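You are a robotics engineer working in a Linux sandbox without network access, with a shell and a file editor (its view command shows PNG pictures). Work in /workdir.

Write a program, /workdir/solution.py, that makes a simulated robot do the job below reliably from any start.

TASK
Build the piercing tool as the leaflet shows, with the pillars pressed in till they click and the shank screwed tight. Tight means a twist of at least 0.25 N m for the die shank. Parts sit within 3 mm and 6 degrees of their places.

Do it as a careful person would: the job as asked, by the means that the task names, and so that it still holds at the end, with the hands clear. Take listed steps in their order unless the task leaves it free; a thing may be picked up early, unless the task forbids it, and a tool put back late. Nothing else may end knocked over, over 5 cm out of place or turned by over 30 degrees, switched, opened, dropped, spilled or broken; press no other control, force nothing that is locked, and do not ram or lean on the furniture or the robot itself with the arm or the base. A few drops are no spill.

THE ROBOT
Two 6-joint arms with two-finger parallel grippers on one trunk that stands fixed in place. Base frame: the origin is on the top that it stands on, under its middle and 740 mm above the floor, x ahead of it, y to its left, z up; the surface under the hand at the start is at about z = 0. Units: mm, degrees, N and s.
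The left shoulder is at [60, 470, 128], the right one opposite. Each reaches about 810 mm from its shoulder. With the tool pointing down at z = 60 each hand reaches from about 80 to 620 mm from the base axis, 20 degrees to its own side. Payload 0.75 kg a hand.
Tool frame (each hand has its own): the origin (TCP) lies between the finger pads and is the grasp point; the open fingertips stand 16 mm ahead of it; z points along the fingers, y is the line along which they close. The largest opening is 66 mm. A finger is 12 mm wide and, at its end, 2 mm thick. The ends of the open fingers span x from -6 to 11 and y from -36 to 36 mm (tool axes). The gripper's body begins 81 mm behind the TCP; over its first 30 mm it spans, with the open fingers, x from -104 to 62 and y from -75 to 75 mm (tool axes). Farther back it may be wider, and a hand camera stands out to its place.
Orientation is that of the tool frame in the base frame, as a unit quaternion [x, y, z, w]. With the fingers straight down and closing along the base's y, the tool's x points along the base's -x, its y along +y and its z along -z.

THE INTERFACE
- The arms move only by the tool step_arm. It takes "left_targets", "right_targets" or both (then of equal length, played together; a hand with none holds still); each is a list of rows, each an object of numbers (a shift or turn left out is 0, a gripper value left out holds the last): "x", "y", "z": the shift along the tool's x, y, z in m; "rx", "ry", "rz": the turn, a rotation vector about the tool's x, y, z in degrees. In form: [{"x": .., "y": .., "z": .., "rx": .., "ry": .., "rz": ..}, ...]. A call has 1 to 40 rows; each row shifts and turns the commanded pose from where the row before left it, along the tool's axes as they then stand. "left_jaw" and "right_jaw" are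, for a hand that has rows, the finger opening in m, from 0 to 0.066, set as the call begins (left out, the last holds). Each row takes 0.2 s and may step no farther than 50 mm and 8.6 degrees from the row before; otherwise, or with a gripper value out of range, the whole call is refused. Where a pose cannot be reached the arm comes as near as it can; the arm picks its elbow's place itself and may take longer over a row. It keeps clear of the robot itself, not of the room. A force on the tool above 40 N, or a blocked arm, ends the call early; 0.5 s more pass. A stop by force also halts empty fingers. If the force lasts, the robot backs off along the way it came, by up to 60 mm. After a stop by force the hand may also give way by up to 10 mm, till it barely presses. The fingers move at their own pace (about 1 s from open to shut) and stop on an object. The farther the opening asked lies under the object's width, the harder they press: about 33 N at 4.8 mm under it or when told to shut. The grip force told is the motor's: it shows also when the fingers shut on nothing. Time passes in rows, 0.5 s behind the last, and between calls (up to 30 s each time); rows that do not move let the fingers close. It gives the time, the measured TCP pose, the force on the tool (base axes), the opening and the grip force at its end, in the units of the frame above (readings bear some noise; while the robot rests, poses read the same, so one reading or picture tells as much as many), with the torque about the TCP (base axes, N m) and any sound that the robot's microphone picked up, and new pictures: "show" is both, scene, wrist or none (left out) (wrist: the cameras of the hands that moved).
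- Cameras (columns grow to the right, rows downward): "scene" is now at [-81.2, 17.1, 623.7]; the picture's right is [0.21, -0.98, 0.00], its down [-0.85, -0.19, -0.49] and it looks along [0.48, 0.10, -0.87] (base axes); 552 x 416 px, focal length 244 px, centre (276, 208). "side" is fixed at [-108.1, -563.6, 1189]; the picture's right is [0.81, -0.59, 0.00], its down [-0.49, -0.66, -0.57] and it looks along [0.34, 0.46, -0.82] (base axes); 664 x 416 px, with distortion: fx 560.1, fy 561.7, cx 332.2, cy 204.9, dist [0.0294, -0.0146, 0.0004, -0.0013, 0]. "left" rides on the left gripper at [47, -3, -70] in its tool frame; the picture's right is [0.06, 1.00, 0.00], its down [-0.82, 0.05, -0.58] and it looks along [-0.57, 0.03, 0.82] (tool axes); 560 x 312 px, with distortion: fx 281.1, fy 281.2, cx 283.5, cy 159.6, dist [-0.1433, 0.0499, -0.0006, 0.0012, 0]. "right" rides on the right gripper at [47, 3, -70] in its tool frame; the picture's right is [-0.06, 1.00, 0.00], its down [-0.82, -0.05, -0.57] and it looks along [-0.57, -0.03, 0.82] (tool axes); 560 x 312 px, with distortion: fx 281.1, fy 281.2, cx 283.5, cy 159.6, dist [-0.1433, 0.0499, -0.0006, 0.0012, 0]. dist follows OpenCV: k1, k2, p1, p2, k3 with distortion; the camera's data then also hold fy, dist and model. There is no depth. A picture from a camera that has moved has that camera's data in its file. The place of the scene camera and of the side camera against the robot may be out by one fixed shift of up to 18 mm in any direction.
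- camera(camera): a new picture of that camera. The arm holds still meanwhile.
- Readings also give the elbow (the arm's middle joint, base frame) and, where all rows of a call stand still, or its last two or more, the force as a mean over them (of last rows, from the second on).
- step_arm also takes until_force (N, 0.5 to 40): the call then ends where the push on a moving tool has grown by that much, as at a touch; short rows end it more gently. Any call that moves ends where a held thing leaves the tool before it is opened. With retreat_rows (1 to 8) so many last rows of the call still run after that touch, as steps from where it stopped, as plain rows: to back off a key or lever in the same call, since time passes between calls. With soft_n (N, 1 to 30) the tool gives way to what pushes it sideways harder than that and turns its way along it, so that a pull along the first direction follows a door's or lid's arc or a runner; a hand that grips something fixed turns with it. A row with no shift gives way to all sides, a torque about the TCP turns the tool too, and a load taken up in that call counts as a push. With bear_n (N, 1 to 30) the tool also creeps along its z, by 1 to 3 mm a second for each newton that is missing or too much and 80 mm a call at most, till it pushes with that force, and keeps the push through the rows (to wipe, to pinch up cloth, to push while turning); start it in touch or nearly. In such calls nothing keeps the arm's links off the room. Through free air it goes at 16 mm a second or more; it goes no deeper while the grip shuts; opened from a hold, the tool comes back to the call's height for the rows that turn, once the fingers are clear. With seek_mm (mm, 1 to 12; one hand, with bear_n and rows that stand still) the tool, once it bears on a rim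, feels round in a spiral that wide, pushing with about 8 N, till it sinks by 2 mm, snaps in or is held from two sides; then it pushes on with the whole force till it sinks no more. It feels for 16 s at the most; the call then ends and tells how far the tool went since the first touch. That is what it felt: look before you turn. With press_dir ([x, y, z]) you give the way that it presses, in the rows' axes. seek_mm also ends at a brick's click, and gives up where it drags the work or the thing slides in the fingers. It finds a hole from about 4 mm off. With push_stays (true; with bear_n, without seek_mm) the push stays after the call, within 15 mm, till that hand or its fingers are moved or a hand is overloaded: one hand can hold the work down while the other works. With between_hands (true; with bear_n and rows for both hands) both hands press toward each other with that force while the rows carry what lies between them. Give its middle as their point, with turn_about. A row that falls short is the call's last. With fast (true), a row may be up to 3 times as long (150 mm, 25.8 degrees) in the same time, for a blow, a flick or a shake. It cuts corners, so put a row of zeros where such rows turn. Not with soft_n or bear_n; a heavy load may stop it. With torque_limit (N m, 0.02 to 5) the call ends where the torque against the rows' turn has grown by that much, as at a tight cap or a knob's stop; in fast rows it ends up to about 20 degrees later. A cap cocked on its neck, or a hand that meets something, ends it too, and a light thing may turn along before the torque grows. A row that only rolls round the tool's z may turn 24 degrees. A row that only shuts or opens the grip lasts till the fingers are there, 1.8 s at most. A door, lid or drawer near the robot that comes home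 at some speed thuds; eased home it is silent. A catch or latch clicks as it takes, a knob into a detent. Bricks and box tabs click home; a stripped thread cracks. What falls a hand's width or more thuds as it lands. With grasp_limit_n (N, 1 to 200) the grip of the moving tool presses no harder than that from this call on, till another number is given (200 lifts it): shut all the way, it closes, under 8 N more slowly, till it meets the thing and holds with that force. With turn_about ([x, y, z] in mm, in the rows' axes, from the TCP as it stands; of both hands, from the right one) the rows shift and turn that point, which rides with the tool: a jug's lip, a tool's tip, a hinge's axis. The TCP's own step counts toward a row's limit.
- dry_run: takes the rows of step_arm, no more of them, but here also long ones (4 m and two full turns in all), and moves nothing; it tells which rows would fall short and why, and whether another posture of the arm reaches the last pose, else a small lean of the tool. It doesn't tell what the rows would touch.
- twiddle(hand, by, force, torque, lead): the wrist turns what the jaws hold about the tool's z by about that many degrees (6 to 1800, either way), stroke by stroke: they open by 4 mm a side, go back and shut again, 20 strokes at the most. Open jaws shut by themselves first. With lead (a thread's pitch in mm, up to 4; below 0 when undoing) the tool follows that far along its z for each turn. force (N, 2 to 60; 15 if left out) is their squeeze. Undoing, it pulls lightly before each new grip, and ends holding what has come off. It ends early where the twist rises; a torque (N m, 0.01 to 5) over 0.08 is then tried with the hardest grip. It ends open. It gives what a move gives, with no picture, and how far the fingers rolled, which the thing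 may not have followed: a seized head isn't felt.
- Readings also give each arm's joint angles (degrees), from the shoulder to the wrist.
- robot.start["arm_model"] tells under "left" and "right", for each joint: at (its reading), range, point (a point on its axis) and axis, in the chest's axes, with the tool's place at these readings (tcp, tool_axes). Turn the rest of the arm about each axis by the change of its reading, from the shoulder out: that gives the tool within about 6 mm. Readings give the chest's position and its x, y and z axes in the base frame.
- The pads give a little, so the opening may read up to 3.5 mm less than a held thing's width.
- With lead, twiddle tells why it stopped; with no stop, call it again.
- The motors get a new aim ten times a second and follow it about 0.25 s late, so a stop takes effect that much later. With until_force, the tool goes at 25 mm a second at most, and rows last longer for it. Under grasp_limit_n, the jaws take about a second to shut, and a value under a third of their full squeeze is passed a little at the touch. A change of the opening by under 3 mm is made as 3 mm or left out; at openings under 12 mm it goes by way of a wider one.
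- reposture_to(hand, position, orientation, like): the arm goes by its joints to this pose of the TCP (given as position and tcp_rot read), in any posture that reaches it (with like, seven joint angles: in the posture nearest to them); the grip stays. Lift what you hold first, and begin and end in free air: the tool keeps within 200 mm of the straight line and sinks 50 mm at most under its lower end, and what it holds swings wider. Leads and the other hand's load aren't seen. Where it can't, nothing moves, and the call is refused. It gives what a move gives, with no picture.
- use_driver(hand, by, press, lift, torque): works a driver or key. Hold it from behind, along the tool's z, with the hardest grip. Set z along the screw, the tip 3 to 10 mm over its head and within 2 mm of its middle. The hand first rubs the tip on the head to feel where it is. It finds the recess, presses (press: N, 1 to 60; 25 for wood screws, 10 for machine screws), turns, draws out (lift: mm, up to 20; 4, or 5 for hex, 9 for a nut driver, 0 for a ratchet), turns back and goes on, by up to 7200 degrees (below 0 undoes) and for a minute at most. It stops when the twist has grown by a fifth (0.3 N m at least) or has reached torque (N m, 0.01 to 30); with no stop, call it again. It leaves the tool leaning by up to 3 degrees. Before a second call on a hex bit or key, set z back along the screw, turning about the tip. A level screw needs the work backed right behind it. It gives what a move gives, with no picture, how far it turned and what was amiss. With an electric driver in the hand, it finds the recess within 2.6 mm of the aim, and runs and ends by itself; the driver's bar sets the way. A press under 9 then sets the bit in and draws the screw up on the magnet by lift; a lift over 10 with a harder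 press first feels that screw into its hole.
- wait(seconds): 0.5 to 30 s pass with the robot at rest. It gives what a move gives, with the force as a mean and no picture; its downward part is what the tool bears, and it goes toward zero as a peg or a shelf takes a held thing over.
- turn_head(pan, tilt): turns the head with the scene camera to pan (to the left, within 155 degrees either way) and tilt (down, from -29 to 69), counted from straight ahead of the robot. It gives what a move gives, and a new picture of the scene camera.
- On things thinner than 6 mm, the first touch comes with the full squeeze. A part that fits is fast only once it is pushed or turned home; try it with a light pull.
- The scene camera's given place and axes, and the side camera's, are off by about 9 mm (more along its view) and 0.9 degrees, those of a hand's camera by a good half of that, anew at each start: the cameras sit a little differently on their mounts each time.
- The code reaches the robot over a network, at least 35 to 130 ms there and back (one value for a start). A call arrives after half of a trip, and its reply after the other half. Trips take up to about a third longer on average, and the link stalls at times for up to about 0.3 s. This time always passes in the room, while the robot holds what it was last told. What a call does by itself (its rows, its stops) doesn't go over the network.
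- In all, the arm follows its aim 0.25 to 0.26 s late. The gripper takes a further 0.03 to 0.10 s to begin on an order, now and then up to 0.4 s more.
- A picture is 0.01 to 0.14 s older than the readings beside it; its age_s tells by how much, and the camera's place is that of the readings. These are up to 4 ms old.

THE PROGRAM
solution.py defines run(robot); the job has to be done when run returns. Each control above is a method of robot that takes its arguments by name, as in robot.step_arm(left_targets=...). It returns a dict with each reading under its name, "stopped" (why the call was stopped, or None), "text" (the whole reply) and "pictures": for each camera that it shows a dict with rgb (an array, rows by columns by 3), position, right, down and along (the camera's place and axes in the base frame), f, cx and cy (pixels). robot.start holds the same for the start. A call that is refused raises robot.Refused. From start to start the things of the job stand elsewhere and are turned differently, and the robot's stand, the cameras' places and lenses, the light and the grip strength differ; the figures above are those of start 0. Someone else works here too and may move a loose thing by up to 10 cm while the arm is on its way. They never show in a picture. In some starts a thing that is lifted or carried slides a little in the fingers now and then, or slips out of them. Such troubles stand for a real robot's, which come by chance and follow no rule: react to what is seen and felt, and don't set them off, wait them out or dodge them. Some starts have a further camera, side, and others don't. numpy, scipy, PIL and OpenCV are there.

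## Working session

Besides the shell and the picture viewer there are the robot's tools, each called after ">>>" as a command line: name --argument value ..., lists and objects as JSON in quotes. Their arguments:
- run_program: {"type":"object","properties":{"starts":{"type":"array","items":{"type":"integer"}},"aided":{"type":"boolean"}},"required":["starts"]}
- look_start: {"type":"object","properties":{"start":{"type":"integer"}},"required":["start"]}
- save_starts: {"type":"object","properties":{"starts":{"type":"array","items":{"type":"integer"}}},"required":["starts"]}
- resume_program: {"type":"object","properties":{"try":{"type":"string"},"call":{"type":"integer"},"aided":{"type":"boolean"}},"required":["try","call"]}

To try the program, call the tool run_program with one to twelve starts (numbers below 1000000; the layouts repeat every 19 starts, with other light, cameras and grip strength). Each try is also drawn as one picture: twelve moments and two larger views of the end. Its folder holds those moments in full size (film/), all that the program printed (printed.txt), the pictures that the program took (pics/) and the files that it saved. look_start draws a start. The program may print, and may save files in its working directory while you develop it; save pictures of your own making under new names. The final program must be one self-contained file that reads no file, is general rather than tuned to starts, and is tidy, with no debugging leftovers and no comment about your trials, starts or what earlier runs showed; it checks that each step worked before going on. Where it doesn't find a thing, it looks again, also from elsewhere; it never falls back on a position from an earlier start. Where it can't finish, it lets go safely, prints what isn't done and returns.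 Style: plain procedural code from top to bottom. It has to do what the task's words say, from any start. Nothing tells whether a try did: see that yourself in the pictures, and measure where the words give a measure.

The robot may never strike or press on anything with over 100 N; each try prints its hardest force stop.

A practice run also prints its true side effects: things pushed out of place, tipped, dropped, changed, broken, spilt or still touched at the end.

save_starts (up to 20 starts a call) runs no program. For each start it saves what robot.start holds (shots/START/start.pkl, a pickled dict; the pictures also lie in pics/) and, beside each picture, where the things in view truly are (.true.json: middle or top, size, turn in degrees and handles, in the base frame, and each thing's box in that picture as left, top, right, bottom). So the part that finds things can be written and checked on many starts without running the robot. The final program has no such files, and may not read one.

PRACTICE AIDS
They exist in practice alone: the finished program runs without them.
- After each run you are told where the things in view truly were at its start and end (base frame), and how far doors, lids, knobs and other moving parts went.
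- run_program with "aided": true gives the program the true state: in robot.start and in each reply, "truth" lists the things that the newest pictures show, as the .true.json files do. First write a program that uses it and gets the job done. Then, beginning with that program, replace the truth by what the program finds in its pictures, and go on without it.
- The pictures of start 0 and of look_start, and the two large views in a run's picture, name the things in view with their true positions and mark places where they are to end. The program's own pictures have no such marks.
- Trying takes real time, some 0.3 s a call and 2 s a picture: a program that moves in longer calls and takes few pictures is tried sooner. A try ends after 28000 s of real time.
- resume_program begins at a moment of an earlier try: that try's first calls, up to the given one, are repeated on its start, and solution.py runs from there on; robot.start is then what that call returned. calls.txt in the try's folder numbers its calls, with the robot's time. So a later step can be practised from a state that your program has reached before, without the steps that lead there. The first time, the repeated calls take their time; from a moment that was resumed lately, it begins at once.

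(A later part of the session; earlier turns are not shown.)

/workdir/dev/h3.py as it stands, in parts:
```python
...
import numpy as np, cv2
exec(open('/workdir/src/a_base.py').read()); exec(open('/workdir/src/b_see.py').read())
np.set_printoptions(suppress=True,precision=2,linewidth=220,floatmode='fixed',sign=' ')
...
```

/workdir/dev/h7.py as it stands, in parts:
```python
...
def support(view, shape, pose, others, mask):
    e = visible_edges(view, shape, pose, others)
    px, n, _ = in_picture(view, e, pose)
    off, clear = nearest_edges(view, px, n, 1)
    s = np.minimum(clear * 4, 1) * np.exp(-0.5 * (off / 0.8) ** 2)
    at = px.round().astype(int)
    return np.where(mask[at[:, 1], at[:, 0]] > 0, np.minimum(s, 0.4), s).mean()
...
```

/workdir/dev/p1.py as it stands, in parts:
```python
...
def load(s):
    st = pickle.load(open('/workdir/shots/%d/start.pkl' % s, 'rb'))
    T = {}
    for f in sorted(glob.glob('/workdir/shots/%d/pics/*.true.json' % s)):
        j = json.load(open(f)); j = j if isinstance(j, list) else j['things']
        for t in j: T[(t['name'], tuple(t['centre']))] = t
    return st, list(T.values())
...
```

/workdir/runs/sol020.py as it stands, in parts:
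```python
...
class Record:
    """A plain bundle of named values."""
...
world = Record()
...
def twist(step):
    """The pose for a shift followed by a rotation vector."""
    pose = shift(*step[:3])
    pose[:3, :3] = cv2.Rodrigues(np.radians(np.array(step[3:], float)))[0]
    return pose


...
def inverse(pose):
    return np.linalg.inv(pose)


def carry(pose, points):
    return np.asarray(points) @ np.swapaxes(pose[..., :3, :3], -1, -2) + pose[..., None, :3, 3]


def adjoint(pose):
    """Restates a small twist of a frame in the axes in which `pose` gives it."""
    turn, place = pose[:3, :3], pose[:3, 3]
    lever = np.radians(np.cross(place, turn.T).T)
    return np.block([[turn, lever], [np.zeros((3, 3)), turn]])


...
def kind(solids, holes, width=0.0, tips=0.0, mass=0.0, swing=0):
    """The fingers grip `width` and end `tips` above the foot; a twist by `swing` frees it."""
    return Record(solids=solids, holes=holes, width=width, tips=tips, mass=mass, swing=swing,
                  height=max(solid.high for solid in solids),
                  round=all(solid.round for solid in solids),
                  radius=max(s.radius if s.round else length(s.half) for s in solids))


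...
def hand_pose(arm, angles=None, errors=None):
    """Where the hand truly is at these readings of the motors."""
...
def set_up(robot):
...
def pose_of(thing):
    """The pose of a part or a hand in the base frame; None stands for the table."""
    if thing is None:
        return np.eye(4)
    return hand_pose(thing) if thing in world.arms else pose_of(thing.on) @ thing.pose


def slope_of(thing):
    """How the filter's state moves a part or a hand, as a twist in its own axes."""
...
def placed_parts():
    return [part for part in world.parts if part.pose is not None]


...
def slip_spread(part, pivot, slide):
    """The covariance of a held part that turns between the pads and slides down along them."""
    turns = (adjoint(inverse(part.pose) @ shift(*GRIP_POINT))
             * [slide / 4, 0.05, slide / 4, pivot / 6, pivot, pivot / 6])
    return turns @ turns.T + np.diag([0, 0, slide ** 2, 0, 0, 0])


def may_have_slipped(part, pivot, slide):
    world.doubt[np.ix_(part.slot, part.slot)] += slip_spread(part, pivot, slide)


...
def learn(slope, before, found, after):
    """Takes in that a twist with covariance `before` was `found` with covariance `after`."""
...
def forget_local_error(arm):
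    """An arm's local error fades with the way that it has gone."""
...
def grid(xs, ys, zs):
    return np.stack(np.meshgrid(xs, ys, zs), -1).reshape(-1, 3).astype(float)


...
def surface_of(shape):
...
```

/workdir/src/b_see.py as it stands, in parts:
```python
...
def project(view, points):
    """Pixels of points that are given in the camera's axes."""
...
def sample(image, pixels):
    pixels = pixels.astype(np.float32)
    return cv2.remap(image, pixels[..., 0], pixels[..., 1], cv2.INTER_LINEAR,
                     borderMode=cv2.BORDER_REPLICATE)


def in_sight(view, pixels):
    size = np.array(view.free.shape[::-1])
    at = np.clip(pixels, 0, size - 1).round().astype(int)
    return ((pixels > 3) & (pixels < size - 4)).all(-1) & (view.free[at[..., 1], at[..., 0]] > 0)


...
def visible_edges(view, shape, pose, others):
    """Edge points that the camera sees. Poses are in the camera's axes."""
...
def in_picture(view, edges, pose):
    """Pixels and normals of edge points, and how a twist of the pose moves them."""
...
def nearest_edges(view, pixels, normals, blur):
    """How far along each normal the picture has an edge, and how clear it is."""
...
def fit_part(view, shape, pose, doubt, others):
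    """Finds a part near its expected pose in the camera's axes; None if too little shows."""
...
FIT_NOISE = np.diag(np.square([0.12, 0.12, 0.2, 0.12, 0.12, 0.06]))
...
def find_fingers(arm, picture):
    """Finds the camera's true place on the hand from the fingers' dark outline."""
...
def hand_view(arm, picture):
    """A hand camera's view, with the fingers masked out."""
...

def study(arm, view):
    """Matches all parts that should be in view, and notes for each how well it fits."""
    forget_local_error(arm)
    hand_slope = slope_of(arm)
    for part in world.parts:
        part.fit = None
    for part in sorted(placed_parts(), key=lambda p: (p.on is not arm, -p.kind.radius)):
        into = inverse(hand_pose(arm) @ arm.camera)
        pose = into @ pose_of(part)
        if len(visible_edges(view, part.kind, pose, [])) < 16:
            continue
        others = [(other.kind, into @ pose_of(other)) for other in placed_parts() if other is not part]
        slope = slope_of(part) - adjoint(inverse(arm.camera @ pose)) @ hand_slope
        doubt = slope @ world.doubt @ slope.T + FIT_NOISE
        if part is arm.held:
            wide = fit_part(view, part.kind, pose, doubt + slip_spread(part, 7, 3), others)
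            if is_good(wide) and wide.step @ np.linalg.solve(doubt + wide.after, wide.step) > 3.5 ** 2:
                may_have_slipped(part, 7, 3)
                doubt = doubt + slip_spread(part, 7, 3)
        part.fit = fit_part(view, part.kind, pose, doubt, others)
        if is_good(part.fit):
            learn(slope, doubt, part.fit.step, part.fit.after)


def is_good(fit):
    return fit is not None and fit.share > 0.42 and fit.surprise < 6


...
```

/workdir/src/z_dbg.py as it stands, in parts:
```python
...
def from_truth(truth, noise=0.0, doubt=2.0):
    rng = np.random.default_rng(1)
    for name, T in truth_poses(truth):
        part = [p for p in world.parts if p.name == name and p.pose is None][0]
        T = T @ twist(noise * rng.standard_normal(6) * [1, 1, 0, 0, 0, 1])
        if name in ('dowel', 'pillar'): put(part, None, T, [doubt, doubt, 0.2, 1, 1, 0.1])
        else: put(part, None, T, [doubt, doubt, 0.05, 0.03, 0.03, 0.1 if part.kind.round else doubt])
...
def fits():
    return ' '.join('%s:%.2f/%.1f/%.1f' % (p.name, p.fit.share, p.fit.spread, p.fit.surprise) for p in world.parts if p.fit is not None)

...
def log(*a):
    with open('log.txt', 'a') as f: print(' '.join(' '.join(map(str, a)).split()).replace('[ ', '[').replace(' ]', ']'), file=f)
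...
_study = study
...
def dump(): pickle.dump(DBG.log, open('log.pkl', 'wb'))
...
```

>>> run_program --starts '[95,96,97,98,99,100,101,102,103,104,105,106]' --aided true

```text
start 95: the program ran to its end; ended at 84 s after 39 calls; force stops 0; side effects: none; picture: runs/021_start95/film.png
truly, at the start (base frame, mm): die shoe middle [358.0, 71.0, 12.0], turned -94.0 degrees; die block middle [142.0, 210.0, 8.0], turned -36.0 degrees; stripper bridge middle [462.0, 282.0, 9.0], turned -111.0 degrees; punch plate middle [204.0, -118.0, 17.0], turned 91.0 degrees; dowel pin middle [354.0, -63.0, 31.0], turned -93.0 degrees; die button middle [375.0, 265.0, 11.0], turned -149.0 degrees; die spring middle [250.0, 112.0, 20.0], turned -110.0 degrees; pillar bush middle [469.0, -263.0, 12.0], turned 47.0 degrees; piercing punch middle [259.0, -99.0, 19.0], turned 97.0 degrees; dowel pin middle [352.0, -109.0, 31.0], turned -93.0 degrees; die button middle [402.0, -205.0, 11.0], turned -166.0 degrees; die spring middle [238.0, 202.0, 20.0], turned 84.0 degrees; pillar bush middle [483.0, 6.0, 12.0], turned 105.0 degrees; piercing punch middle [499.0, 104.0, 19.0], turned -38.0 degrees; die shank middle [228.0, 466.0, 21.0], turned -21.0 degrees; guide pillar middle [402.0, -65.0, 56.0], turned -93.0 degrees
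truly, at the end (base frame, mm): die shoe middle [358.0, 71.0, 12.0], turned -94.0 degrees; die block middle [142.0, 210.0, 8.0], turned -36.0 degrees; stripper bridge middle [462.0, 282.0, 9.0], turned -111.0 degrees; punch plate middle [204.0, -118.0, 17.0], turned 91.0 degrees; dowel pin middle [354.0, -63.0, 31.0], turned -93.0 degrees; die button middle [375.0, 265.0, 11.0], turned -149.0 degrees; die spring middle [250.0, 112.0, 20.0], turned -110.0 degrees; pillar bush middle [469.0, -263.0, 12.0], turned 47.0 degrees; piercing punch middle [259.0, -99.0, 19.0], turned 97.0 degrees; dowel pin middle [352.0, -109.0, 31.0], turned -93.0 degrees; die button middle [402.0, -205.0, 11.0], turned -166.0 degrees; die spring middle [238.0, 202.0, 20.0], turned 84.0 degrees; pillar bush middle [483.0, 6.0, 12.0], turned 105.0 degrees; piercing punch middle [499.0, 104.0, 19.0], turned -38.0 degrees; die shank middle [228.0, 466.0, 21.0], turned -21.0 degrees; guide pillar middle [402.0, -65.0, 56.0], turned -93.0 degrees

start 96: the program ran to its end; ended at 81 s after 39 calls; force stops 0; side effects: none; picture: runs/021_start96/film.png
truly, at the start (base frame, mm): die shoe middle [346.0, 1.0, 12.0], turned -88.0 degrees; die block middle [161.0, 123.0, 8.0], turned -164.0 degrees; stripper bridge middle [225.0, 262.0, 9.0], turned -165.0 degrees; punch plate middle [166.0, -123.0, 17.0], turned 11.0 degrees; dowel pin middle [423.0, -127.0, 31.0], turned -90.0 degrees; die button middle [517.0, 290.0, 11.0], turned -136.0 degrees; die spring middle [353.0, 234.0, 20.0], turned 152.0 degrees; pillar bush middle [492.0, -2.0, 12.0], turned 127.0 degrees; piercing punch middle [278.0, -115.0, 19.0], turned 3.0 degrees; dowel pin middle [423.0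, -173.0, 31.0], turned -90.0 degrees; die button middle [322.0, 187.0, 11.0], turned -76.0 degrees; die spring middle [444.0, 284.0, 20.0], turned -63.0 degrees; pillar bush middle [339.0, -286.0, 12.0], turned 162.0 degrees; piercing punch middle [317.0, -199.0, 19.0], turned -150.0 degrees; die shank middle [263.0, 413.0, 21.0], turned -102.0 degrees; guide pillar middle [471.0, -127.0, 56.0], turned -90.0 degrees
truly, at the end (base frame, mm): die shoe middle [346.0, 1.0, 12.0], turned -88.0 degrees; die block middle [161.0, 123.0, 8.0], turned -164.0 degrees; stripper bridge middle [225.0, 262.0, 9.0], turned -165.0 degrees; punch plate middle [166.0, -123.0, 17.0], turned 11.0 degrees; dowel pin middle [423.0, -127.0, 31.0], turned -90.0 degrees; die button middle [517.0, 290.0, 11.0], turned -136.0 degrees; die spring middle [353.0, 234.0, 20.0], turned 152.0 degrees; pillar bush middle [492.0, -2.0, 12.0], turned 127.0 degrees; piercing punch middle [278.0, -115.0, 19.0], turned 3.0 degrees; dowel pin middle [423.0, -173.0, 31.0], turned -90.0 degrees; die button middle [322.0, 187.0, 11.0], turned -76.0 degrees; die spring middle [444.0, 284.0, 20.0], turned -63.0 degrees; pillar bush middle [339.0, -286.0, 12.0], turned 162.0 degrees; piercing punch middle [317.0, -199.0, 19.0], turned -150.0 degrees; die shank middle [263.0, 413.0, 21.0], turned -102.0 degrees; guide pillar middle [471.0, -127.0, 56.0], turned -90.0 degrees

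start 97: the program ran to its end; ended at 83 s after 39 calls; force stops 0; side effects: none; picture: runs/021_start97/film.png
truly, at the start (base frame, mm): die shoe middle [352.0, 24.0, 12.0], turned -88.0 degrees; die block middle [490.0, 417.0, 8.0], turned -34.0 degrees; stripper bridge middle [449.0, 169.0, 9.0], turned 179.0 degrees; punch plate middle [283.0, 228.0, 17.0], turned -91.0 degrees; dowel pin middle [449.0, -132.0, 31.0], turned -89.0 degrees; die button middle [430.0, 5.0, 11.0], turned 126.0 degrees; die spring middle [239.0, 15.0, 20.0], turned -92.0 degrees; pillar bush middle [444.0, 67.0, 12.0], turned -59.0 degrees; piercing punch middle [438.0, -252.0, 19.0], turned 36.0 degrees; dowel pin middle [449.0, -178.0, 31.0], turned -89.0 degrees; die button middle [493.0, -11.0, 11.0], turned -33.0 degrees; die spring middle [389.0, 344.0, 20.0], turned 3.0 degrees; pillar bush middle [169.0, -13.0, 12.0], turned 168.0 degrees; piercing punch middle [343.0, -215.0, 19.0], turned 69.0 degrees; die shank middle [360.0, 229.0, 21.0], turned 107.0 degrees; guide pillar middle [497.0, -132.0, 56.0], turned -89.0 degrees
truly, at the end (base frame, mm): die shoe middle [352.0, 24.0, 12.0], turned -88.0 degrees; die block middle [490.0, 417.0, 8.0], turned -34.0 degrees; stripper bridge middle [449.0, 169.0, 9.0], turned 179.0 degrees; punch plate middle [283.0, 228.0, 17.0], turned -91.0 degrees; dowel pin middle [449.0, -132.0, 31.0], turned -89.0 degrees; die button middle [430.0, 5.0, 11.0], turned 126.0 degrees; die spring middle [239.0, 15.0, 20.0], turned -92.0 degrees; pillar bush middle [444.0, 67.0, 12.0], turned -59.0 degrees; piercing punch middle [438.0, -252.0, 19.0], turned 36.0 degrees; dowel pin middle [449.0, -178.0,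 31.0], turned -89.0 degrees; die button middle [493.0, -11.0, 11.0], turned -33.0 degrees; die spring middle [389.0, 344.0, 20.0], turned 3.0 degrees; pillar bush middle [169.0, -13.0, 12.0], turned 168.0 degrees; piercing punch middle [343.0, -215.0, 19.0], turned 69.0 degrees; die shank middle [360.0, 229.0, 21.0], turned 107.0 degrees; guide pillar middle [497.0, -132.0, 56.0], turned -89.0 degrees

start 98: the program ran to its end; ended at 81 s after 39 calls; force stops 0; side effects: none; picture: runs/021_start98/film.png
truly, at the start (base frame, mm): die shoe middle [330.0, 207.0, 12.0], turned -98.0 degrees; die block middle [502.0, 522.0, 8.0], turned -68.0 degrees; stripper bridge middle [211.0, 371.0, 9.0], turned 177.0 degrees; punch plate middle [92.0, 159.0, 17.0], turned 139.0 degrees; dowel pin middle [395.0, 70.0, 31.0], turned -91.0 degrees; die button middle [388.0, -27.0, 11.0], turned 58.0 degrees; die spring middle [306.0, 422.0, 20.0], turned 160.0 degrees; pillar bush middle [469.0, 171.0, 12.0], turned 89.0 degrees; piercing punch middle [320.0, -31.0, 19.0], turned 158.0 degrees; dowel pin middle [395.0, 24.0, 31.0], turned -91.0 degrees; die button middle [491.0, 306.0, 11.0], turned 103.0 degrees; die spring middle [382.0, 520.0, 20.0], turned 169.0 degrees; pillar bush middle [131.0, 291.0, 12.0], turned 172.0 degrees; piercing punch middle [506.0, 263.0, 19.0], turned 58.0 degrees; die shank middle [435.0, 384.0, 21.0], turned 86.0 degrees; guide pillar middle [443.0, 70.0, 56.0], turned -91.0 degrees
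truly, at the end (base frame, mm): die shoe middle [330.0, 207.0, 12.0], turned -98.0 degrees; die block middle [502.0, 522.0, 8.0], turned -68.0 degrees; stripper bridge middle [211.0, 371.0, 9.0], turned 177.0 degrees; punch plate middle [92.0, 159.0, 17.0], turned 139.0 degrees; dowel pin middle [395.0, 70.0, 31.0], turned -91.0 degrees; die button middle [388.0, -27.0, 11.0], turned 58.0 degrees; die spring middle [306.0, 422.0, 20.0], turned 160.0 degrees; pillar bush middle [469.0, 171.0, 12.0], turned 89.0 degrees; piercing punch middle [320.0, -31.0, 19.0], turned 158.0 degrees; dowel pin middle [395.0, 24.0, 31.0], turned -91.0 degrees; die button middle [491.0, 306.0, 11.0], turned 103.0 degrees; die spring middle [382.0, 520.0, 20.0], turned 169.0 degrees; pillar bush middle [131.0, 291.0, 12.0], turned 172.0 degrees; piercing punch middle [506.0, 263.0, 19.0], turned 58.0 degrees; die shank middle [435.0, 384.0, 21.0], turned 86.0 degrees; guide pillar middle [443.0, 70.0, 56.0], turned -91.0 degrees

start 99: the program ran to its end; ended at 84 s after 39 calls; force stops 0; side effects: none; picture: runs/021_start99/film.png
truly, at the start (base frame, mm): die shoe middle [359.0, 74.0, 12.0], turned -92.0 degrees; die block middle [215.0, 290.0, 8.0], turned -34.0 degrees; stripper bridge middle [398.0, 355.0, 9.0], turned -43.0 degrees; punch plate middle [152.0, 24.0, 17.0], turned 161.0 degrees; dowel pin middle [385.0, -84.0, 31.0], turned -98.0 degrees; die button middle [151.0, 103.0, 11.0], turned -36.0 degrees; die spring middle [417.0, 225.0, 20.0], turned -20.0 degrees; pillar bush middle [487.0, -4.0, 12.0], turned -126.0 degrees; piercing punch middle [354.0, 282.0, 19.0], turned -83.0 degrees; dowel pin middle [379.0, -130.0, 31.0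], turned -98.0 degrees; die button middle [438.0, 67.0, 11.0], turned 71.0 degrees; die spring middle [485.0, 62.0, 20.0], turned 160.0 degrees; pillar bush middle [270.0, -218.0, 12.0], turned -71.0 degrees; piercing punch middle [195.0, -78.0, 19.0], turned 178.0 degrees; die shank middle [373.0, 450.0, 21.0], turned 163.0 degrees; guide pillar middle [432.0, -90.0, 56.0], turned -98.0 degrees
truly, at the end (base frame, mm): die shoe middle [359.0, 74.0, 12.0], turned -92.0 degrees; die block middle [215.0, 290.0, 8.0], turned -34.0 degrees; stripper bridge middle [398.0, 355.0, 9.0], turned -43.0 degrees; punch plate middle [152.0, 24.0, 17.0], turned 161.0 degrees; dowel pin middle [385.0, -84.0, 31.0], turned -98.0 degrees; die button middle [151.0, 103.0, 11.0], turned -36.0 degrees; die spring middle [417.0, 225.0, 20.0], turned -20.0 degrees; pillar bush middle [487.0, -4.0, 12.0], turned -126.0 degrees; piercing punch middle [354.0, 282.0, 19.0], turned -83.0 degrees; dowel pin middle [379.0, -130.0, 31.0], turned -98.0 degrees; die button middle [438.0, 67.0, 11.0], turned 71.0 degrees; die spring middle [485.0, 62.0, 20.0], turned 160.0 degrees; pillar bush middle [270.0, -218.0, 12.0], turned -71.0 degrees; piercing punch middle [195.0, -78.0, 19.0], turned 178.0 degrees; die shank middle [373.0, 450.0, 21.0], turned 163.0 degrees; guide pillar middle [432.0, -90.0, 56.0], turned -98.0 degrees

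start 100: the program ran to its end; ended at 85 s after 39 calls; force stops 0; side effects: none; picture: runs/021_start100/film.png
truly, at the start (base frame, mm): die shoe middle [356.0, 1.0, 12.0], turned -92.0 degrees; die block middle [278.0, 179.0, 8.0], turned -143.0 degrees; stripper bridge middle [475.0, 195.0, 9.0], turned -108.0 degrees; punch plate middle [179.0, -74.0, 17.0], turned 25.0 degrees; dowel pin middle [396.0, -164.0, 31.0], turned -96.0 degrees; die button middle [461.0, -31.0, 11.0], turned -6.0 degrees; die spring middle [159.0, 312.0, 20.0], turned -113.0 degrees; pillar bush middle [331.0, -275.0, 12.0], turned 115.0 degrees; piercing punch middle [174.0, 44.0, 19.0], turned 166.0 degrees; dowel pin middle [392.0, -210.0, 31.0], turned -96.0 degrees; die button middle [454.0, 73.0, 11.0], turned -3.0 degrees; die spring middle [244.0, 271.0, 20.0], turned -110.0 degrees; pillar bush middle [519.0, -238.0, 12.0], turned 167.0 degrees; piercing punch middle [409.0, -280.0, 19.0], turned -122.0 degrees; die shank middle [409.0, 292.0, 21.0], turned -106.0 degrees; guide pillar middle [444.0, -169.0, 56.0], turned -96.0 degrees
truly, at the end (base frame, mm): die shoe middle [356.0, 1.0, 12.0], turned -92.0 degrees; die block middle [278.0, 179.0, 8.0], turned -143.0 degrees; stripper bridge middle [475.0, 195.0, 9.0], turned -108.0 degrees; punch plate middle [179.0, -74.0, 17.0], turned 25.0 degrees; dowel pin middle [396.0, -164.0, 31.0], turned -96.0 degrees; die button middle [461.0, -31.0, 11.0], turned -6.0 degrees; die spring middle [159.0, 312.0, 20.0], turned -113.0 degrees; pillar bush middle [331.0, -275.0, 12.0], turned 115.0 degrees; piercing punch middle [174.0, 44.0, 19.0], turned 166.0 degrees; dowel pin middle [392.0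, -210.0, 31.0], turned -96.0 degrees; die button middle [454.0, 73.0, 11.0], turned -3.0 degrees; die spring middle [244.0, 271.0, 20.0], turned -110.0 degrees; pillar bush middle [519.0, -238.0, 12.0], turned 167.0 degrees; piercing punch middle [409.0, -280.0, 19.0], turned -122.0 degrees; die shank middle [409.0, 292.0, 21.0], turned -106.0 degrees; guide pillar middle [444.0, -169.0, 56.0], turned -96.0 degrees

start 101: the program ran to its end; ended at 83 s after 39 calls; force stops 0; side effects: none; picture: runs/021_start101/film.png
truly, at the start (base frame, mm): die shoe middle [198.0, 207.0, 12.0], turned -26.0 degrees; die block middle [438.0, 435.0, 8.0], turned -119.0 degrees; stripper bridge middle [367.0, 257.0, 9.0], turned 86.0 degrees; punch plate middle [120.0, -102.0, 17.0], turned 110.0 degrees; dowel pin middle [345.0, -145.0, 31.0], turned -77.0 degrees; die button middle [419.0, 95.0, 11.0], turned 38.0 degrees; die spring middle [355.0, 139.0, 20.0], turned -73.0 degrees; pillar bush middle [200.0, -275.0, 12.0], turned 40.0 degrees; piercing punch middle [454.0, -32.0, 19.0], turned -119.0 degrees; dowel pin middle [355.0, -190.0, 31.0], turned -77.0 degrees; die button middle [377.0, 345.0, 11.0], turned 127.0 degrees; die spring middle [245.0, 348.0, 20.0], turned 171.0 degrees; pillar bush middle [387.0, -23.0, 12.0], turned -109.0 degrees; piercing punch middle [292.0, 1.0, 19.0], turned 80.0 degrees; die shank middle [357.0, 49.0, 21.0], turned -53.0 degrees; guide pillar middle [392.0, -134.0, 56.0], turned -77.0 degrees
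truly, at the end (base frame, mm): die shoe middle [198.0, 207.0, 12.0], turned -26.0 degrees; die block middle [438.0, 435.0, 8.0], turned -119.0 degrees; stripper bridge middle [367.0, 257.0, 9.0], turned 86.0 degrees; punch plate middle [120.0, -102.0, 17.0], turned 110.0 degrees; dowel pin middle [345.0, -145.0, 31.0], turned -77.0 degrees; die button middle [419.0, 95.0, 11.0], turned 38.0 degrees; die spring middle [355.0, 139.0, 20.0], turned -73.0 degrees; pillar bush middle [200.0, -275.0, 12.0], turned 40.0 degrees; piercing punch middle [454.0, -32.0, 19.0], turned -119.0 degrees; dowel pin middle [355.0, -190.0, 31.0], turned -77.0 degrees; die button middle [377.0, 345.0, 11.0], turned 127.0 degrees; die spring middle [245.0, 348.0, 20.0], turned 171.0 degrees; pillar bush middle [387.0, -23.0, 12.0], turned -109.0 degrees; piercing punch middle [292.0, 1.0, 19.0], turned 80.0 degrees; die shank middle [357.0, 49.0, 21.0], turned -53.0 degrees; guide pillar middle [392.0, -134.0, 56.0], turned -77.0 degrees

start 102: the program ran to its end; ended at 84 s after 39 calls; force stops 0; side effects: none; picture: runs/021_start102/film.png
truly, at the start (base frame, mm): die shoe middle [381.0, 56.0, 12.0], turned -78.0 degrees; die block middle [346.0, 390.0, 8.0], turned 86.0 degrees; stripper bridge middle [161.0, 140.0, 9.0], turned -154.0 degrees; punch plate middle [153.0, 20.0, 17.0], turned 30.0 degrees; dowel pin middle [427.0, -146.0, 31.0], turned -92.0 degrees; die button middle [218.0, -175.0, 11.0], turned -83.0 degrees; die spring middle [416.0, 222.0, 20.0], turned -110.0 degrees; pillar bush middle [294.0, -233.0, 12.0], turned -164.0 degrees; piercing punch middle [356.0, -78.0, 19.0], turned 165.0 degrees; dowel pin middle [426.0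, -192.0, 31.0], turned -92.0 degrees; die button middle [473.0, -262.0, 11.0], turned 80.0 degrees; die spring middle [474.0, 417.0, 20.0], turned 39.0 degrees; pillar bush middle [272.0, -121.0, 12.0], turned -22.0 degrees; piercing punch middle [403.0, -329.0, 19.0], turned -28.0 degrees; die shank middle [188.0, 341.0, 21.0], turned -147.0 degrees; guide pillar middle [475.0, -148.0, 56.0], turned -92.0 degrees
truly, at the end (base frame, mm): die shoe middle [381.0, 56.0, 12.0], turned -78.0 degrees; die block middle [346.0, 390.0, 8.0], turned 86.0 degrees; stripper bridge middle [161.0, 140.0, 9.0], turned -154.0 degrees; punch plate middle [153.0, 20.0, 17.0], turned 30.0 degrees; dowel pin middle [427.0, -146.0, 31.0], turned -92.0 degrees; die button middle [218.0, -175.0, 11.0], turned -83.0 degrees; die spring middle [416.0, 222.0, 20.0], turned -110.0 degrees; pillar bush middle [294.0, -233.0, 12.0], turned -164.0 degrees; piercing punch middle [356.0, -78.0, 19.0], turned 165.0 degrees; dowel pin middle [426.0, -192.0, 31.0], turned -92.0 degrees; die button middle [473.0, -262.0, 11.0], turned 80.0 degrees; die spring middle [474.0, 417.0, 20.0], turned 39.0 degrees; pillar bush middle [272.0, -121.0, 12.0], turned -22.0 degrees; piercing punch middle [403.0, -329.0, 19.0], turned -28.0 degrees; die shank middle [188.0, 341.0, 21.0], turned -147.0 degrees; guide pillar middle [475.0, -148.0, 56.0], turned -92.0 degrees

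start 103: the program ran to its end; ended at 84 s after 39 calls; force stops 0; side effects: none; picture: runs/021_start103/film.png
truly, at the start (base frame, mm): die shoe middle [349.0, 107.0, 12.0], turned -83.0 degrees; die block middle [323.0, 345.0, 8.0], turned -8.0 degrees; stripper bridge middle [159.0, 305.0, 9.0], turned -133.0 degrees; punch plate middle [239.0, -55.0, 17.0], turned 11.0 degrees; dowel pin middle [425.0, -57.0, 31.0], turned -88.0 degrees; die button middle [391.0, 491.0, 11.0], turned -150.0 degrees; die spring middle [413.0, 357.0, 20.0], turned -76.0 degrees; pillar bush middle [453.0, 162.0, 12.0], turned -79.0 degrees; piercing punch middle [512.0, 96.0, 19.0], turned -99.0 degrees; dowel pin middle [427.0, -103.0, 31.0], turned -88.0 degrees; die button middle [176.0, 199.0, 11.0], turned 122.0 degrees; die spring middle [264.0, 443.0, 20.0], turned -115.0 degrees; pillar bush middle [302.0, -196.0, 12.0], turned -123.0 degrees; piercing punch middle [391.0, -164.0, 19.0], turned -47.0 degrees; die shank middle [443.0, 285.0, 21.0], turned -91.0 degrees; guide pillar middle [473.0, -55.0, 56.0], turned -88.0 degrees
truly, at the end (base frame, mm): die shoe middle [349.0, 107.0, 12.0], turned -83.0 degrees; die block middle [323.0, 345.0, 8.0], turned -8.0 degrees; stripper bridge middle [159.0, 305.0, 9.0], turned -133.0 degrees; punch plate middle [239.0, -55.0, 17.0], turned 11.0 degrees; dowel pin middle [425.0, -57.0, 31.0], turned -88.0 degrees; die button middle [391.0, 491.0, 11.0], turned -150.0 degrees; die spring middle [413.0, 357.0, 20.0], turned -76.0 degrees; pillar bush middle [453.0, 162.0, 12.0], turned -79.0 degrees; piercing punch middle [512.0, 96.0, 19.0], turned -99.0 degrees; dowel pin middle [427.0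, -103.0, 31.0], turned -88.0 degrees; die button middle [176.0, 199.0, 11.0], turned 122.0 degrees; die spring middle [264.0, 443.0, 20.0], turned -115.0 degrees; pillar bush middle [302.0, -196.0, 12.0], turned -123.0 degrees; piercing punch middle [391.0, -164.0, 19.0], turned -47.0 degrees; die shank middle [443.0, 285.0, 21.0], turned -91.0 degrees; guide pillar middle [473.0, -55.0, 56.0], turned -88.0 degrees

start 104: the program ran to its end; ended at 82 s after 39 calls; force stops 0; side effects: none; picture: runs/021_start104/film.png
truly, at the start (base frame, mm): die shoe middle [404.0, -15.0, 12.0], turned -176.0 degrees; die block middle [198.0, 392.0, 8.0], turned 37.0 degrees; stripper bridge middle [361.0, 162.0, 9.0], turned 17.0 degrees; punch plate middle [190.0, 139.0, 17.0], turned -128.0 degrees; dowel pin middle [434.0, -106.0, 31.0], turned -91.0 degrees; die button middle [341.0, -231.0, 11.0], turned 64.0 degrees; die spring middle [355.0, 396.0, 20.0], turned -169.0 degrees; pillar bush middle [369.0, 73.0, 12.0], turned -177.0 degrees; piercing punch middle [479.0, 94.0, 19.0], turned -40.0 degrees; dowel pin middle [433.0, -152.0, 31.0], turned -91.0 degrees; die button middle [239.0, -206.0, 11.0], turned 59.0 degrees; die spring middle [317.0, 338.0, 20.0], turned 11.0 degrees; pillar bush middle [460.0, -243.0, 12.0], turned -106.0 degrees; piercing punch middle [169.0, 13.0, 19.0], turned -137.0 degrees; die shank middle [175.0, 285.0, 21.0], turned 99.0 degrees; guide pillar middle [482.0, -107.0, 56.0], turned -91.0 degrees
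truly, at the end (base frame, mm): die shoe middle [404.0, -15.0, 12.0], turned -176.0 degrees; die block middle [198.0, 392.0, 8.0], turned 37.0 degrees; stripper bridge middle [361.0, 162.0, 9.0], turned 17.0 degrees; punch plate middle [190.0, 139.0, 17.0], turned -128.0 degrees; dowel pin middle [434.0, -106.0, 31.0], turned -91.0 degrees; die button middle [341.0, -231.0, 11.0], turned 64.0 degrees; die spring middle [355.0, 396.0, 20.0], turned -169.0 degrees; pillar bush middle [369.0, 73.0, 12.0], turned -177.0 degrees; piercing punch middle [479.0, 94.0, 19.0], turned -40.0 degrees; dowel pin middle [433.0, -152.0, 31.0], turned -91.0 degrees; die button middle [239.0, -206.0, 11.0], turned 59.0 degrees; die spring middle [317.0, 338.0, 20.0], turned 11.0 degrees; pillar bush middle [460.0, -243.0, 12.0], turned -106.0 degrees; piercing punch middle [169.0, 13.0, 19.0], turned -137.0 degrees; die shank middle [175.0, 285.0, 21.0], turned 99.0 degrees; guide pillar middle [482.0, -107.0, 56.0], turned -91.0 degrees

start 105: the program ran to its end; ended at 81 s after 39 calls; force stops 0; side effects: none; picture: runs/021_start105/film.png
truly, at the start (base frame, mm): die shoe middle [387.0, 62.0, 12.0], turned 64.0 degrees; die block middle [121.0, 8.0, 8.0], turned 99.0 degrees; stripper bridge middle [303.0, 219.0, 9.0], turned -166.0 degrees; punch plate middle [263.0, 80.0, 17.0], turned -90.0 degrees; dowel pin middle [422.0, -123.0, 31.0], turned -97.0 degrees; die button middle [221.0, 297.0, 11.0], turned 51.0 degrees; die spring middle [321.0, 411.0, 20.0], turned -25.0 degrees; pillar bush middle [560.0, -216.0, 12.0], turned -90.0 degrees; piercing punch middle [428.0, -69.0, 19.0], turned 96.0 degrees; dowel pin middle [417.0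, -168.0, 31.0], turned -97.0 degrees; die button middle [193.0, -39.0, 11.0], turned 39.0 degrees; die spring middle [363.0, 309.0, 20.0], turned -145.0 degrees; pillar bush middle [279.0, -74.0, 12.0], turned -4.0 degrees; piercing punch middle [496.0, 69.0, 19.0], turned 100.0 degrees; die shank middle [176.0, 154.0, 21.0], turned 57.0 degrees; guide pillar middle [470.0, -128.0, 56.0], turned -97.0 degrees
truly, at the end (base frame, mm): die shoe middle [387.0, 62.0, 12.0], turned 64.0 degrees; die block middle [121.0, 8.0, 8.0], turned 99.0 degrees; stripper bridge middle [303.0, 219.0, 9.0], turned -166.0 degrees; punch plate middle [263.0, 80.0, 17.0], turned -90.0 degrees; dowel pin middle [422.0, -123.0, 31.0], turned -97.0 degrees; die button middle [221.0, 297.0, 11.0], turned 51.0 degrees; die spring middle [321.0, 411.0, 20.0], turned -25.0 degrees; pillar bush middle [560.0, -216.0, 12.0], turned -90.0 degrees; piercing punch middle [428.0, -69.0, 19.0], turned 96.0 degrees; dowel pin middle [417.0, -168.0, 31.0], turned -97.0 degrees; die button middle [193.0, -39.0, 11.0], turned 39.0 degrees; die spring middle [363.0, 309.0, 20.0], turned -145.0 degrees; pillar bush middle [279.0, -74.0, 12.0], turned -4.0 degrees; piercing punch middle [496.0, 69.0, 19.0], turned 100.0 degrees; die shank middle [176.0, 154.0, 21.0], turned 57.0 degrees; guide pillar middle [470.0, -128.0, 56.0], turned -97.0 degrees

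start 106: the program ran to its end; ended at 82 s after 39 calls; force stops 0; side effects: none; picture: runs/021_start106/film.png
truly, at the start (base frame, mm): die shoe middle [335.0, 125.0, 12.0], turned -83.0 degrees; die block middle [326.0, 518.0, 8.0], turned -16.0 degrees; stripper bridge middle [381.0, 375.0, 9.0], turned -10.0 degrees; punch plate middle [138.0, 115.0, 17.0], turned -16.0 degrees; dowel pin middle [367.0, -39.0, 31.0], turned -96.0 degrees; die button middle [321.0, 440.0, 11.0], turned -63.0 degrees; die spring middle [122.0, 281.0, 20.0], turned -111.0 degrees; pillar bush middle [374.0, -204.0, 12.0], turned 170.0 degrees; piercing punch middle [419.0, 216.0, 19.0], turned -53.0 degrees; dowel pin middle [362.0, -85.0, 31.0], turned -96.0 degrees; die button middle [79.0, -36.0, 11.0], turned -22.0 degrees; die spring middle [220.0, 265.0, 20.0], turned 50.0 degrees; pillar bush middle [191.0, -187.0, 12.0], turned 151.0 degrees; piercing punch middle [168.0, -32.0, 19.0], turned -66.0 degrees; die shank middle [369.0, 283.0, 21.0], turned -145.0 degrees; guide pillar middle [414.0, -44.0, 56.0], turned -96.0 degrees
truly, at the end (base frame, mm): die shoe middle [335.0, 125.0, 12.0], turned -83.0 degrees; die block middle [326.0, 518.0, 8.0], turned -16.0 degrees; stripper bridge middle [381.0, 375.0, 9.0], turned -10.0 degrees; punch plate middle [138.0, 115.0, 17.0], turned -16.0 degrees; dowel pin middle [367.0, -39.0, 31.0], turned -96.0 degrees; die button middle [321.0, 440.0, 11.0], turned -63.0 degrees; die spring middle [122.0, 281.0, 20.0], turned -111.0 degrees; pillar bush middle [374.0, -204.0, 12.0], turned 170.0 degrees; piercing punch middle [419.0, 216.0, 19.0], turned -53.0 degrees; dowel pin middle [362.0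, -85.0, 31.0], turned -96.0 degrees; die button middle [79.0, -36.0, 11.0], turned -22.0 degrees; die spring middle [220.0, 265.0, 20.0], turned 50.0 degrees; pillar bush middle [191.0, -187.0, 12.0], turned 151.0 degrees; piercing punch middle [168.0, -32.0, 19.0], turned -66.0 degrees; die shank middle [369.0, 283.0, 21.0], turned -145.0 degrees; guide pillar middle [414.0, -44.0, 56.0], turned -96.0 degrees
```

```bash
cd /workdir; python - <<'EOF'
import pickle, cv2, numpy as np
out, scene, T = pickle.load(open('runs/021_start105/survey.pkl','rb'))
ims=[o[3]['rgb'][:,:,::-1] for o in out]
ims=[ims[i] for i in (0,1,3,5,8,9,12,13,15)]
cv2.imwrite('v/a.png', np.vstack([np.hstack(ims[i:i+3]) for i in range(0,9,3)]))
EOF
```

```text
(no output)
```

View /workdir/v/a.png

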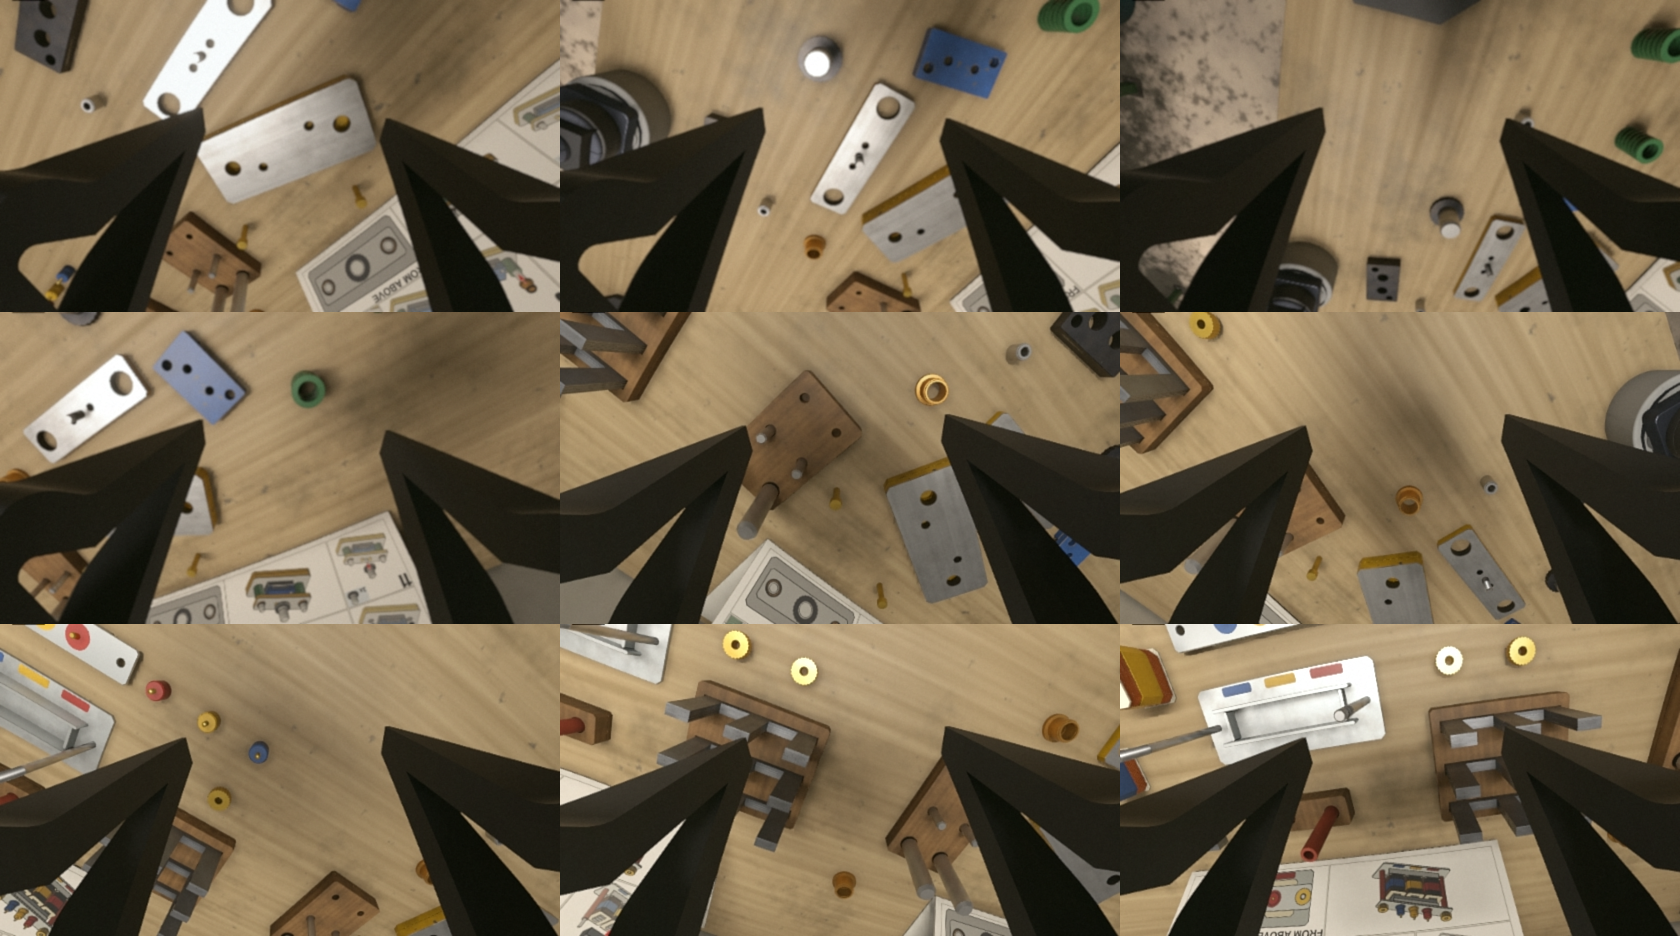

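```bash
cd /workdir; python - <<'EOF'
p='src/b_see.py'; s=open(p).read()
old=s[s.index("def study(arm, view):"):s.index("def is_good(fit):")]
new='''def support(view, shape, pose, others):
    """The share of a part's edges that show at all, and are not better put down to the others."""
    taken = np.zeros_like(view.free)
    for other, other_pose in others:
        edges = visible_edges(view, other, other_pose, [])
        ends = project(view, carry(other_pose, edges[:, None, :3] + [[-1.5], [1.5]] * edges[:, None, 3:]))
        cv2.polylines(taken, list(ends.round().astype(np.int32)), False, 1, 3)
    pixels, normals, _ = in_picture(view, visible_edges(view, shape, pose, others), pose)
    offsets, clear = nearest_edges(view, pixels, normals, 1)
    columns, rows = pixels.round().astype(int).T
    return np.minimum(np.minimum(4 * clear, 1) * np.exp(-0.8 * offsets ** 2), 1 - 0.6 * taken[rows, columns]).mean()


def slipped_fit(view, part, pose, doubt, others):
    """A fit of the held part that allows for a slip, if it is plainly better than the one without."""
    wide = fit_part(view, part.kind, pose, doubt + slip_spread(part, 7, 3), others)
    if is_good(wide) and part.fit is not None and wide.share > part.fit.share:
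        gain = np.subtract(*(support(view, part.kind, pose @ twist(fit.step), others) for fit in (wide, part.fit)))
        if gain > 0.03 and gain + wide.share - part.fit.share > 0.2:
            return wide
    return None


def match(arm, view, parts):
    """Matches those of the parts that should be in view, and notes for each how well it fits."""
    hand_slope = slope_of(arm)
    for part in sorted(parts, key=lambda p: (p is arm.held, -p.kind.radius)):
        into = inverse(hand_pose(arm) @ arm.camera)
        pose = into @ pose_of(part)
        if len(visible_edges(view, part.kind, pose, [])) < 16:
            continue
        others = [(other.kind, into @ pose_of(other)) for other in placed_parts() if other is not part]
        slope = slope_of(part) - adjoint(inverse(arm.camera @ pose)) @ hand_slope
        doubt = slope @ world.doubt @ slope.T + FIT_NOISE
        part.fit = fit_part(view, part.kind, pose, doubt, others)
        wide = part is arm.held and slipped_fit(view, part, pose, doubt, others)
        if wide:
            may_have_slipped(part, 7, 3)
            part.fit, doubt = wide, doubt + slip_spread(part, 7, 3)
        if is_good(part.fit):
            learn(slope, doubt, part.fit.step, part.fit.after)


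def study(arm, view):
    forget_local_error(arm)
    for part in world.parts:
        part.fit = None
    match(arm, view, placed_parts())


'''
s=s.replace(old,new); open(p,'w').write(s)
EOF
cat > dev/s2.py <<'EOF'
import sys, json, glob, pickle, time
exec(''.join(open('/workdir/src/%s.py' % f).read() for f in 'a_base b_see c_move d_plan z_dbg'.split()))
def load_survey(d):
    st = pickle.load(open(d + '/start.pkl', 'rb')); out, scene, T = pickle.load(open(d + '/survey.pkl', 'rb'))
    set_up(Record(start=st))
    for arm in world.arms: arm.camera = find_fingers(arm, st['pictures'][arm.name])[0]
    return st, out
if __name__ == '__main__':
    S = {}
    for d in sorted(glob.glob('/workdir/runs/021_*')):
        st, out = load_survey(d); from_truth(st['truth'], 0, 1)
        for rep in range(2):
          for name, q, w, pic, _ in out:
            arm = world.arms[name == 'right']; arm.angles, arm.opening = q, w
            view = hand_view(arm, pic); _study(arm, view)
            if not rep: continue
            L = np.log(view.image); F = np.dstack([L[..., 0] - L[..., 1], L[..., 2] - L[..., 1], L.mean(2)])
            into = inverse(hand_pose(arm) @ arm.camera)
            cells = grid(np.arange(100, 480, 7), np.arange(-250, 500, 7), [0]); p = carry(into, cells); u = project(view, p); ok = in_sight(view, u) & (p[:, Z] > 0)
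            if ok.sum() < 200: continue
            tab = sample(F, u[ok][None])[0]; med = np.median(tab, 0)
            S.setdefault('table', []).append(tab[::20] - med); S.setdefault('med', []).append(np.r_[int(d.split('start')[1]), name == 'right', med][None])
            for part in placed_parts():
                if part.fit is None: continue
                m = np.zeros_like(view.free); T = into @ pose_of(part)
                for so in part.kind.solids: cv2.fillConvexPoly(m, cv2.convexHull(project(view, carry(T, surface_of(Record(solids=[so])))).round().astype(np.int32)), 1)
                m = cv2.erode(m, np.ones((3, 3), np.uint8)) & view.free
                x = F[m > 0]
                if len(x): S.setdefault(part.name, []).append(x[np.random.randint(len(x), size=40)] - med); S.setdefault('share_' + part.name, []).append([[part.fit.share, part.fit.count]])
    S = {k: np.vstack(v) for k, v in S.items()}; pickle.dump(S, open('/tmp/col.pkl', 'wb'))
    for k, v in S.items():
        if k != 'med': print(k, len(v), *np.percentile(v, [10, 50, 90], axis=0).T)
    M = S['med']
    for s in np.unique(M[:, 0])[:5]:
        for a in (0, 1): x = M[(M[:, 0] == s) & (M[:, 1] == a), 2:]; print(s, a, x.mean(0), x.std(0))
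EOF
OMP_NUM_THREADS=1 python dev/s2.py
```

```text
table 16811 [-0.1  -0.    0.02] [-0.04 -0.    0.2 ] [-0.42  0.    0.12]
shoe 4440 [-0.12 -0.11  0.13] [-0.73  0.21  0.24] [-0.65 -0.05  0.41]
share_shoe 111 [0.93 1.   1.  ] [ 26. 117. 197.]
rack 3480 [0.07 0.11 0.15] [-0.22 -0.09 -0.02] [-1.04 -0.39 -0.2 ]
share_rack 87 [0.96 1.   1.  ] [ 28.4 144.  205.8]
block 2400 [-0.12 -0.09 -0.01] [-0.03  0.18  0.24] [-1.32 -0.8  -0.08]
share_block 60 [0.87 0.96 1.  ] [ 42.7 160.  186. ]
bridge 2800 [-0.47 -0.33 -0.19] [0.38 0.54 0.63] [-0.82 -0.32 -0.02]
share_bridge 70 [0.7  0.9  0.99] [ 57.9 137.  186. ]
plate 4040 [-0.13 -0.11  0.09] [-0.31  0.22  0.25] [-0.7   0.02  0.51]
share_plate 101 [0.81 0.91 1.  ] [ 39. 197. 276.]
shank 2520 [-0.12 -0.09 -0.02] [0.02 0.17 0.23] [-1.18 -0.59  0.08]
share_shank 63 [0.72 0.86 0.92] [ 45.2 123.  125. ]
dowel 3480 [-0.08  0.04  0.1 ] [-0.08  0.01  0.19] [-0.75 -0.44 -0.08]
share_dowel 87 [0.63 0.76 0.88] [40. 66. 66.]
button 4920 [-0.11 -0.04  0.01] [-0.03  0.09  0.21] [-0.65 -0.32  0.04]
share_button 123 [0.66 0.76 0.88] [ 43.6 101.  102. ]
pillar 2120 [-0.09  0.01  0.09] [-0.06  0.04  0.19] [-0.69 -0.4  -0.14]
share_pillar 53 [0.74 0.84 0.92] [23.2 73.  80. ]
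punch 5280 [0.03 0.11 0.16] [-0.66 -0.47 -0.31] [-0.7  -0.47 -0.06]
share_punch 132 [0.83 0.93 0.97] [46.8 78.  81. ]
spring 4840 [-0.54 -0.4  -0.21] [-0.25 -0.16 -0.04] [-1.52 -0.93 -0.35]
share_spring 121 [0.89 0.96 1.  ] [32. 84. 85.]
bush 5120 [0.08 0.2  0.28] [-0.63 -0.44 -0.17] [-0.92 -0.58 -0.16]
share_bush 128 [0.62 0.73 0.84] [ 35.7 139.  140. ]
95.0 0 [ 0.16 -0.28  5.07] [0.   0.01 0.06]
95.0 1 [ 0.18 -0.3   5.02] [0.   0.01 0.07]
96.0 0 [ 0.19 -0.32  5.07] [0.   0.   0.06]
96.0 1 [ 0.14 -0.31  4.98] [0.   0.   0.06]
97.0 0 [ 0.09 -0.25  4.93] [0.   0.01 0.06]
97.0 1 [ 0.18 -0.3   4.9 ] [0.   0.01 0.05]
98.0 0 [ 0.14 -0.24  5.03] [0.   0.01 0.05]
98.0 1 [ 0.16 -0.28  5.05] [0.   0.   0.08]
99.0 0 [ 0.21 -0.29  4.85] [0.   0.01 0.06]
99.0 1 [ 0.2 -0.3  4.9] [0.   0.   0.09]
```

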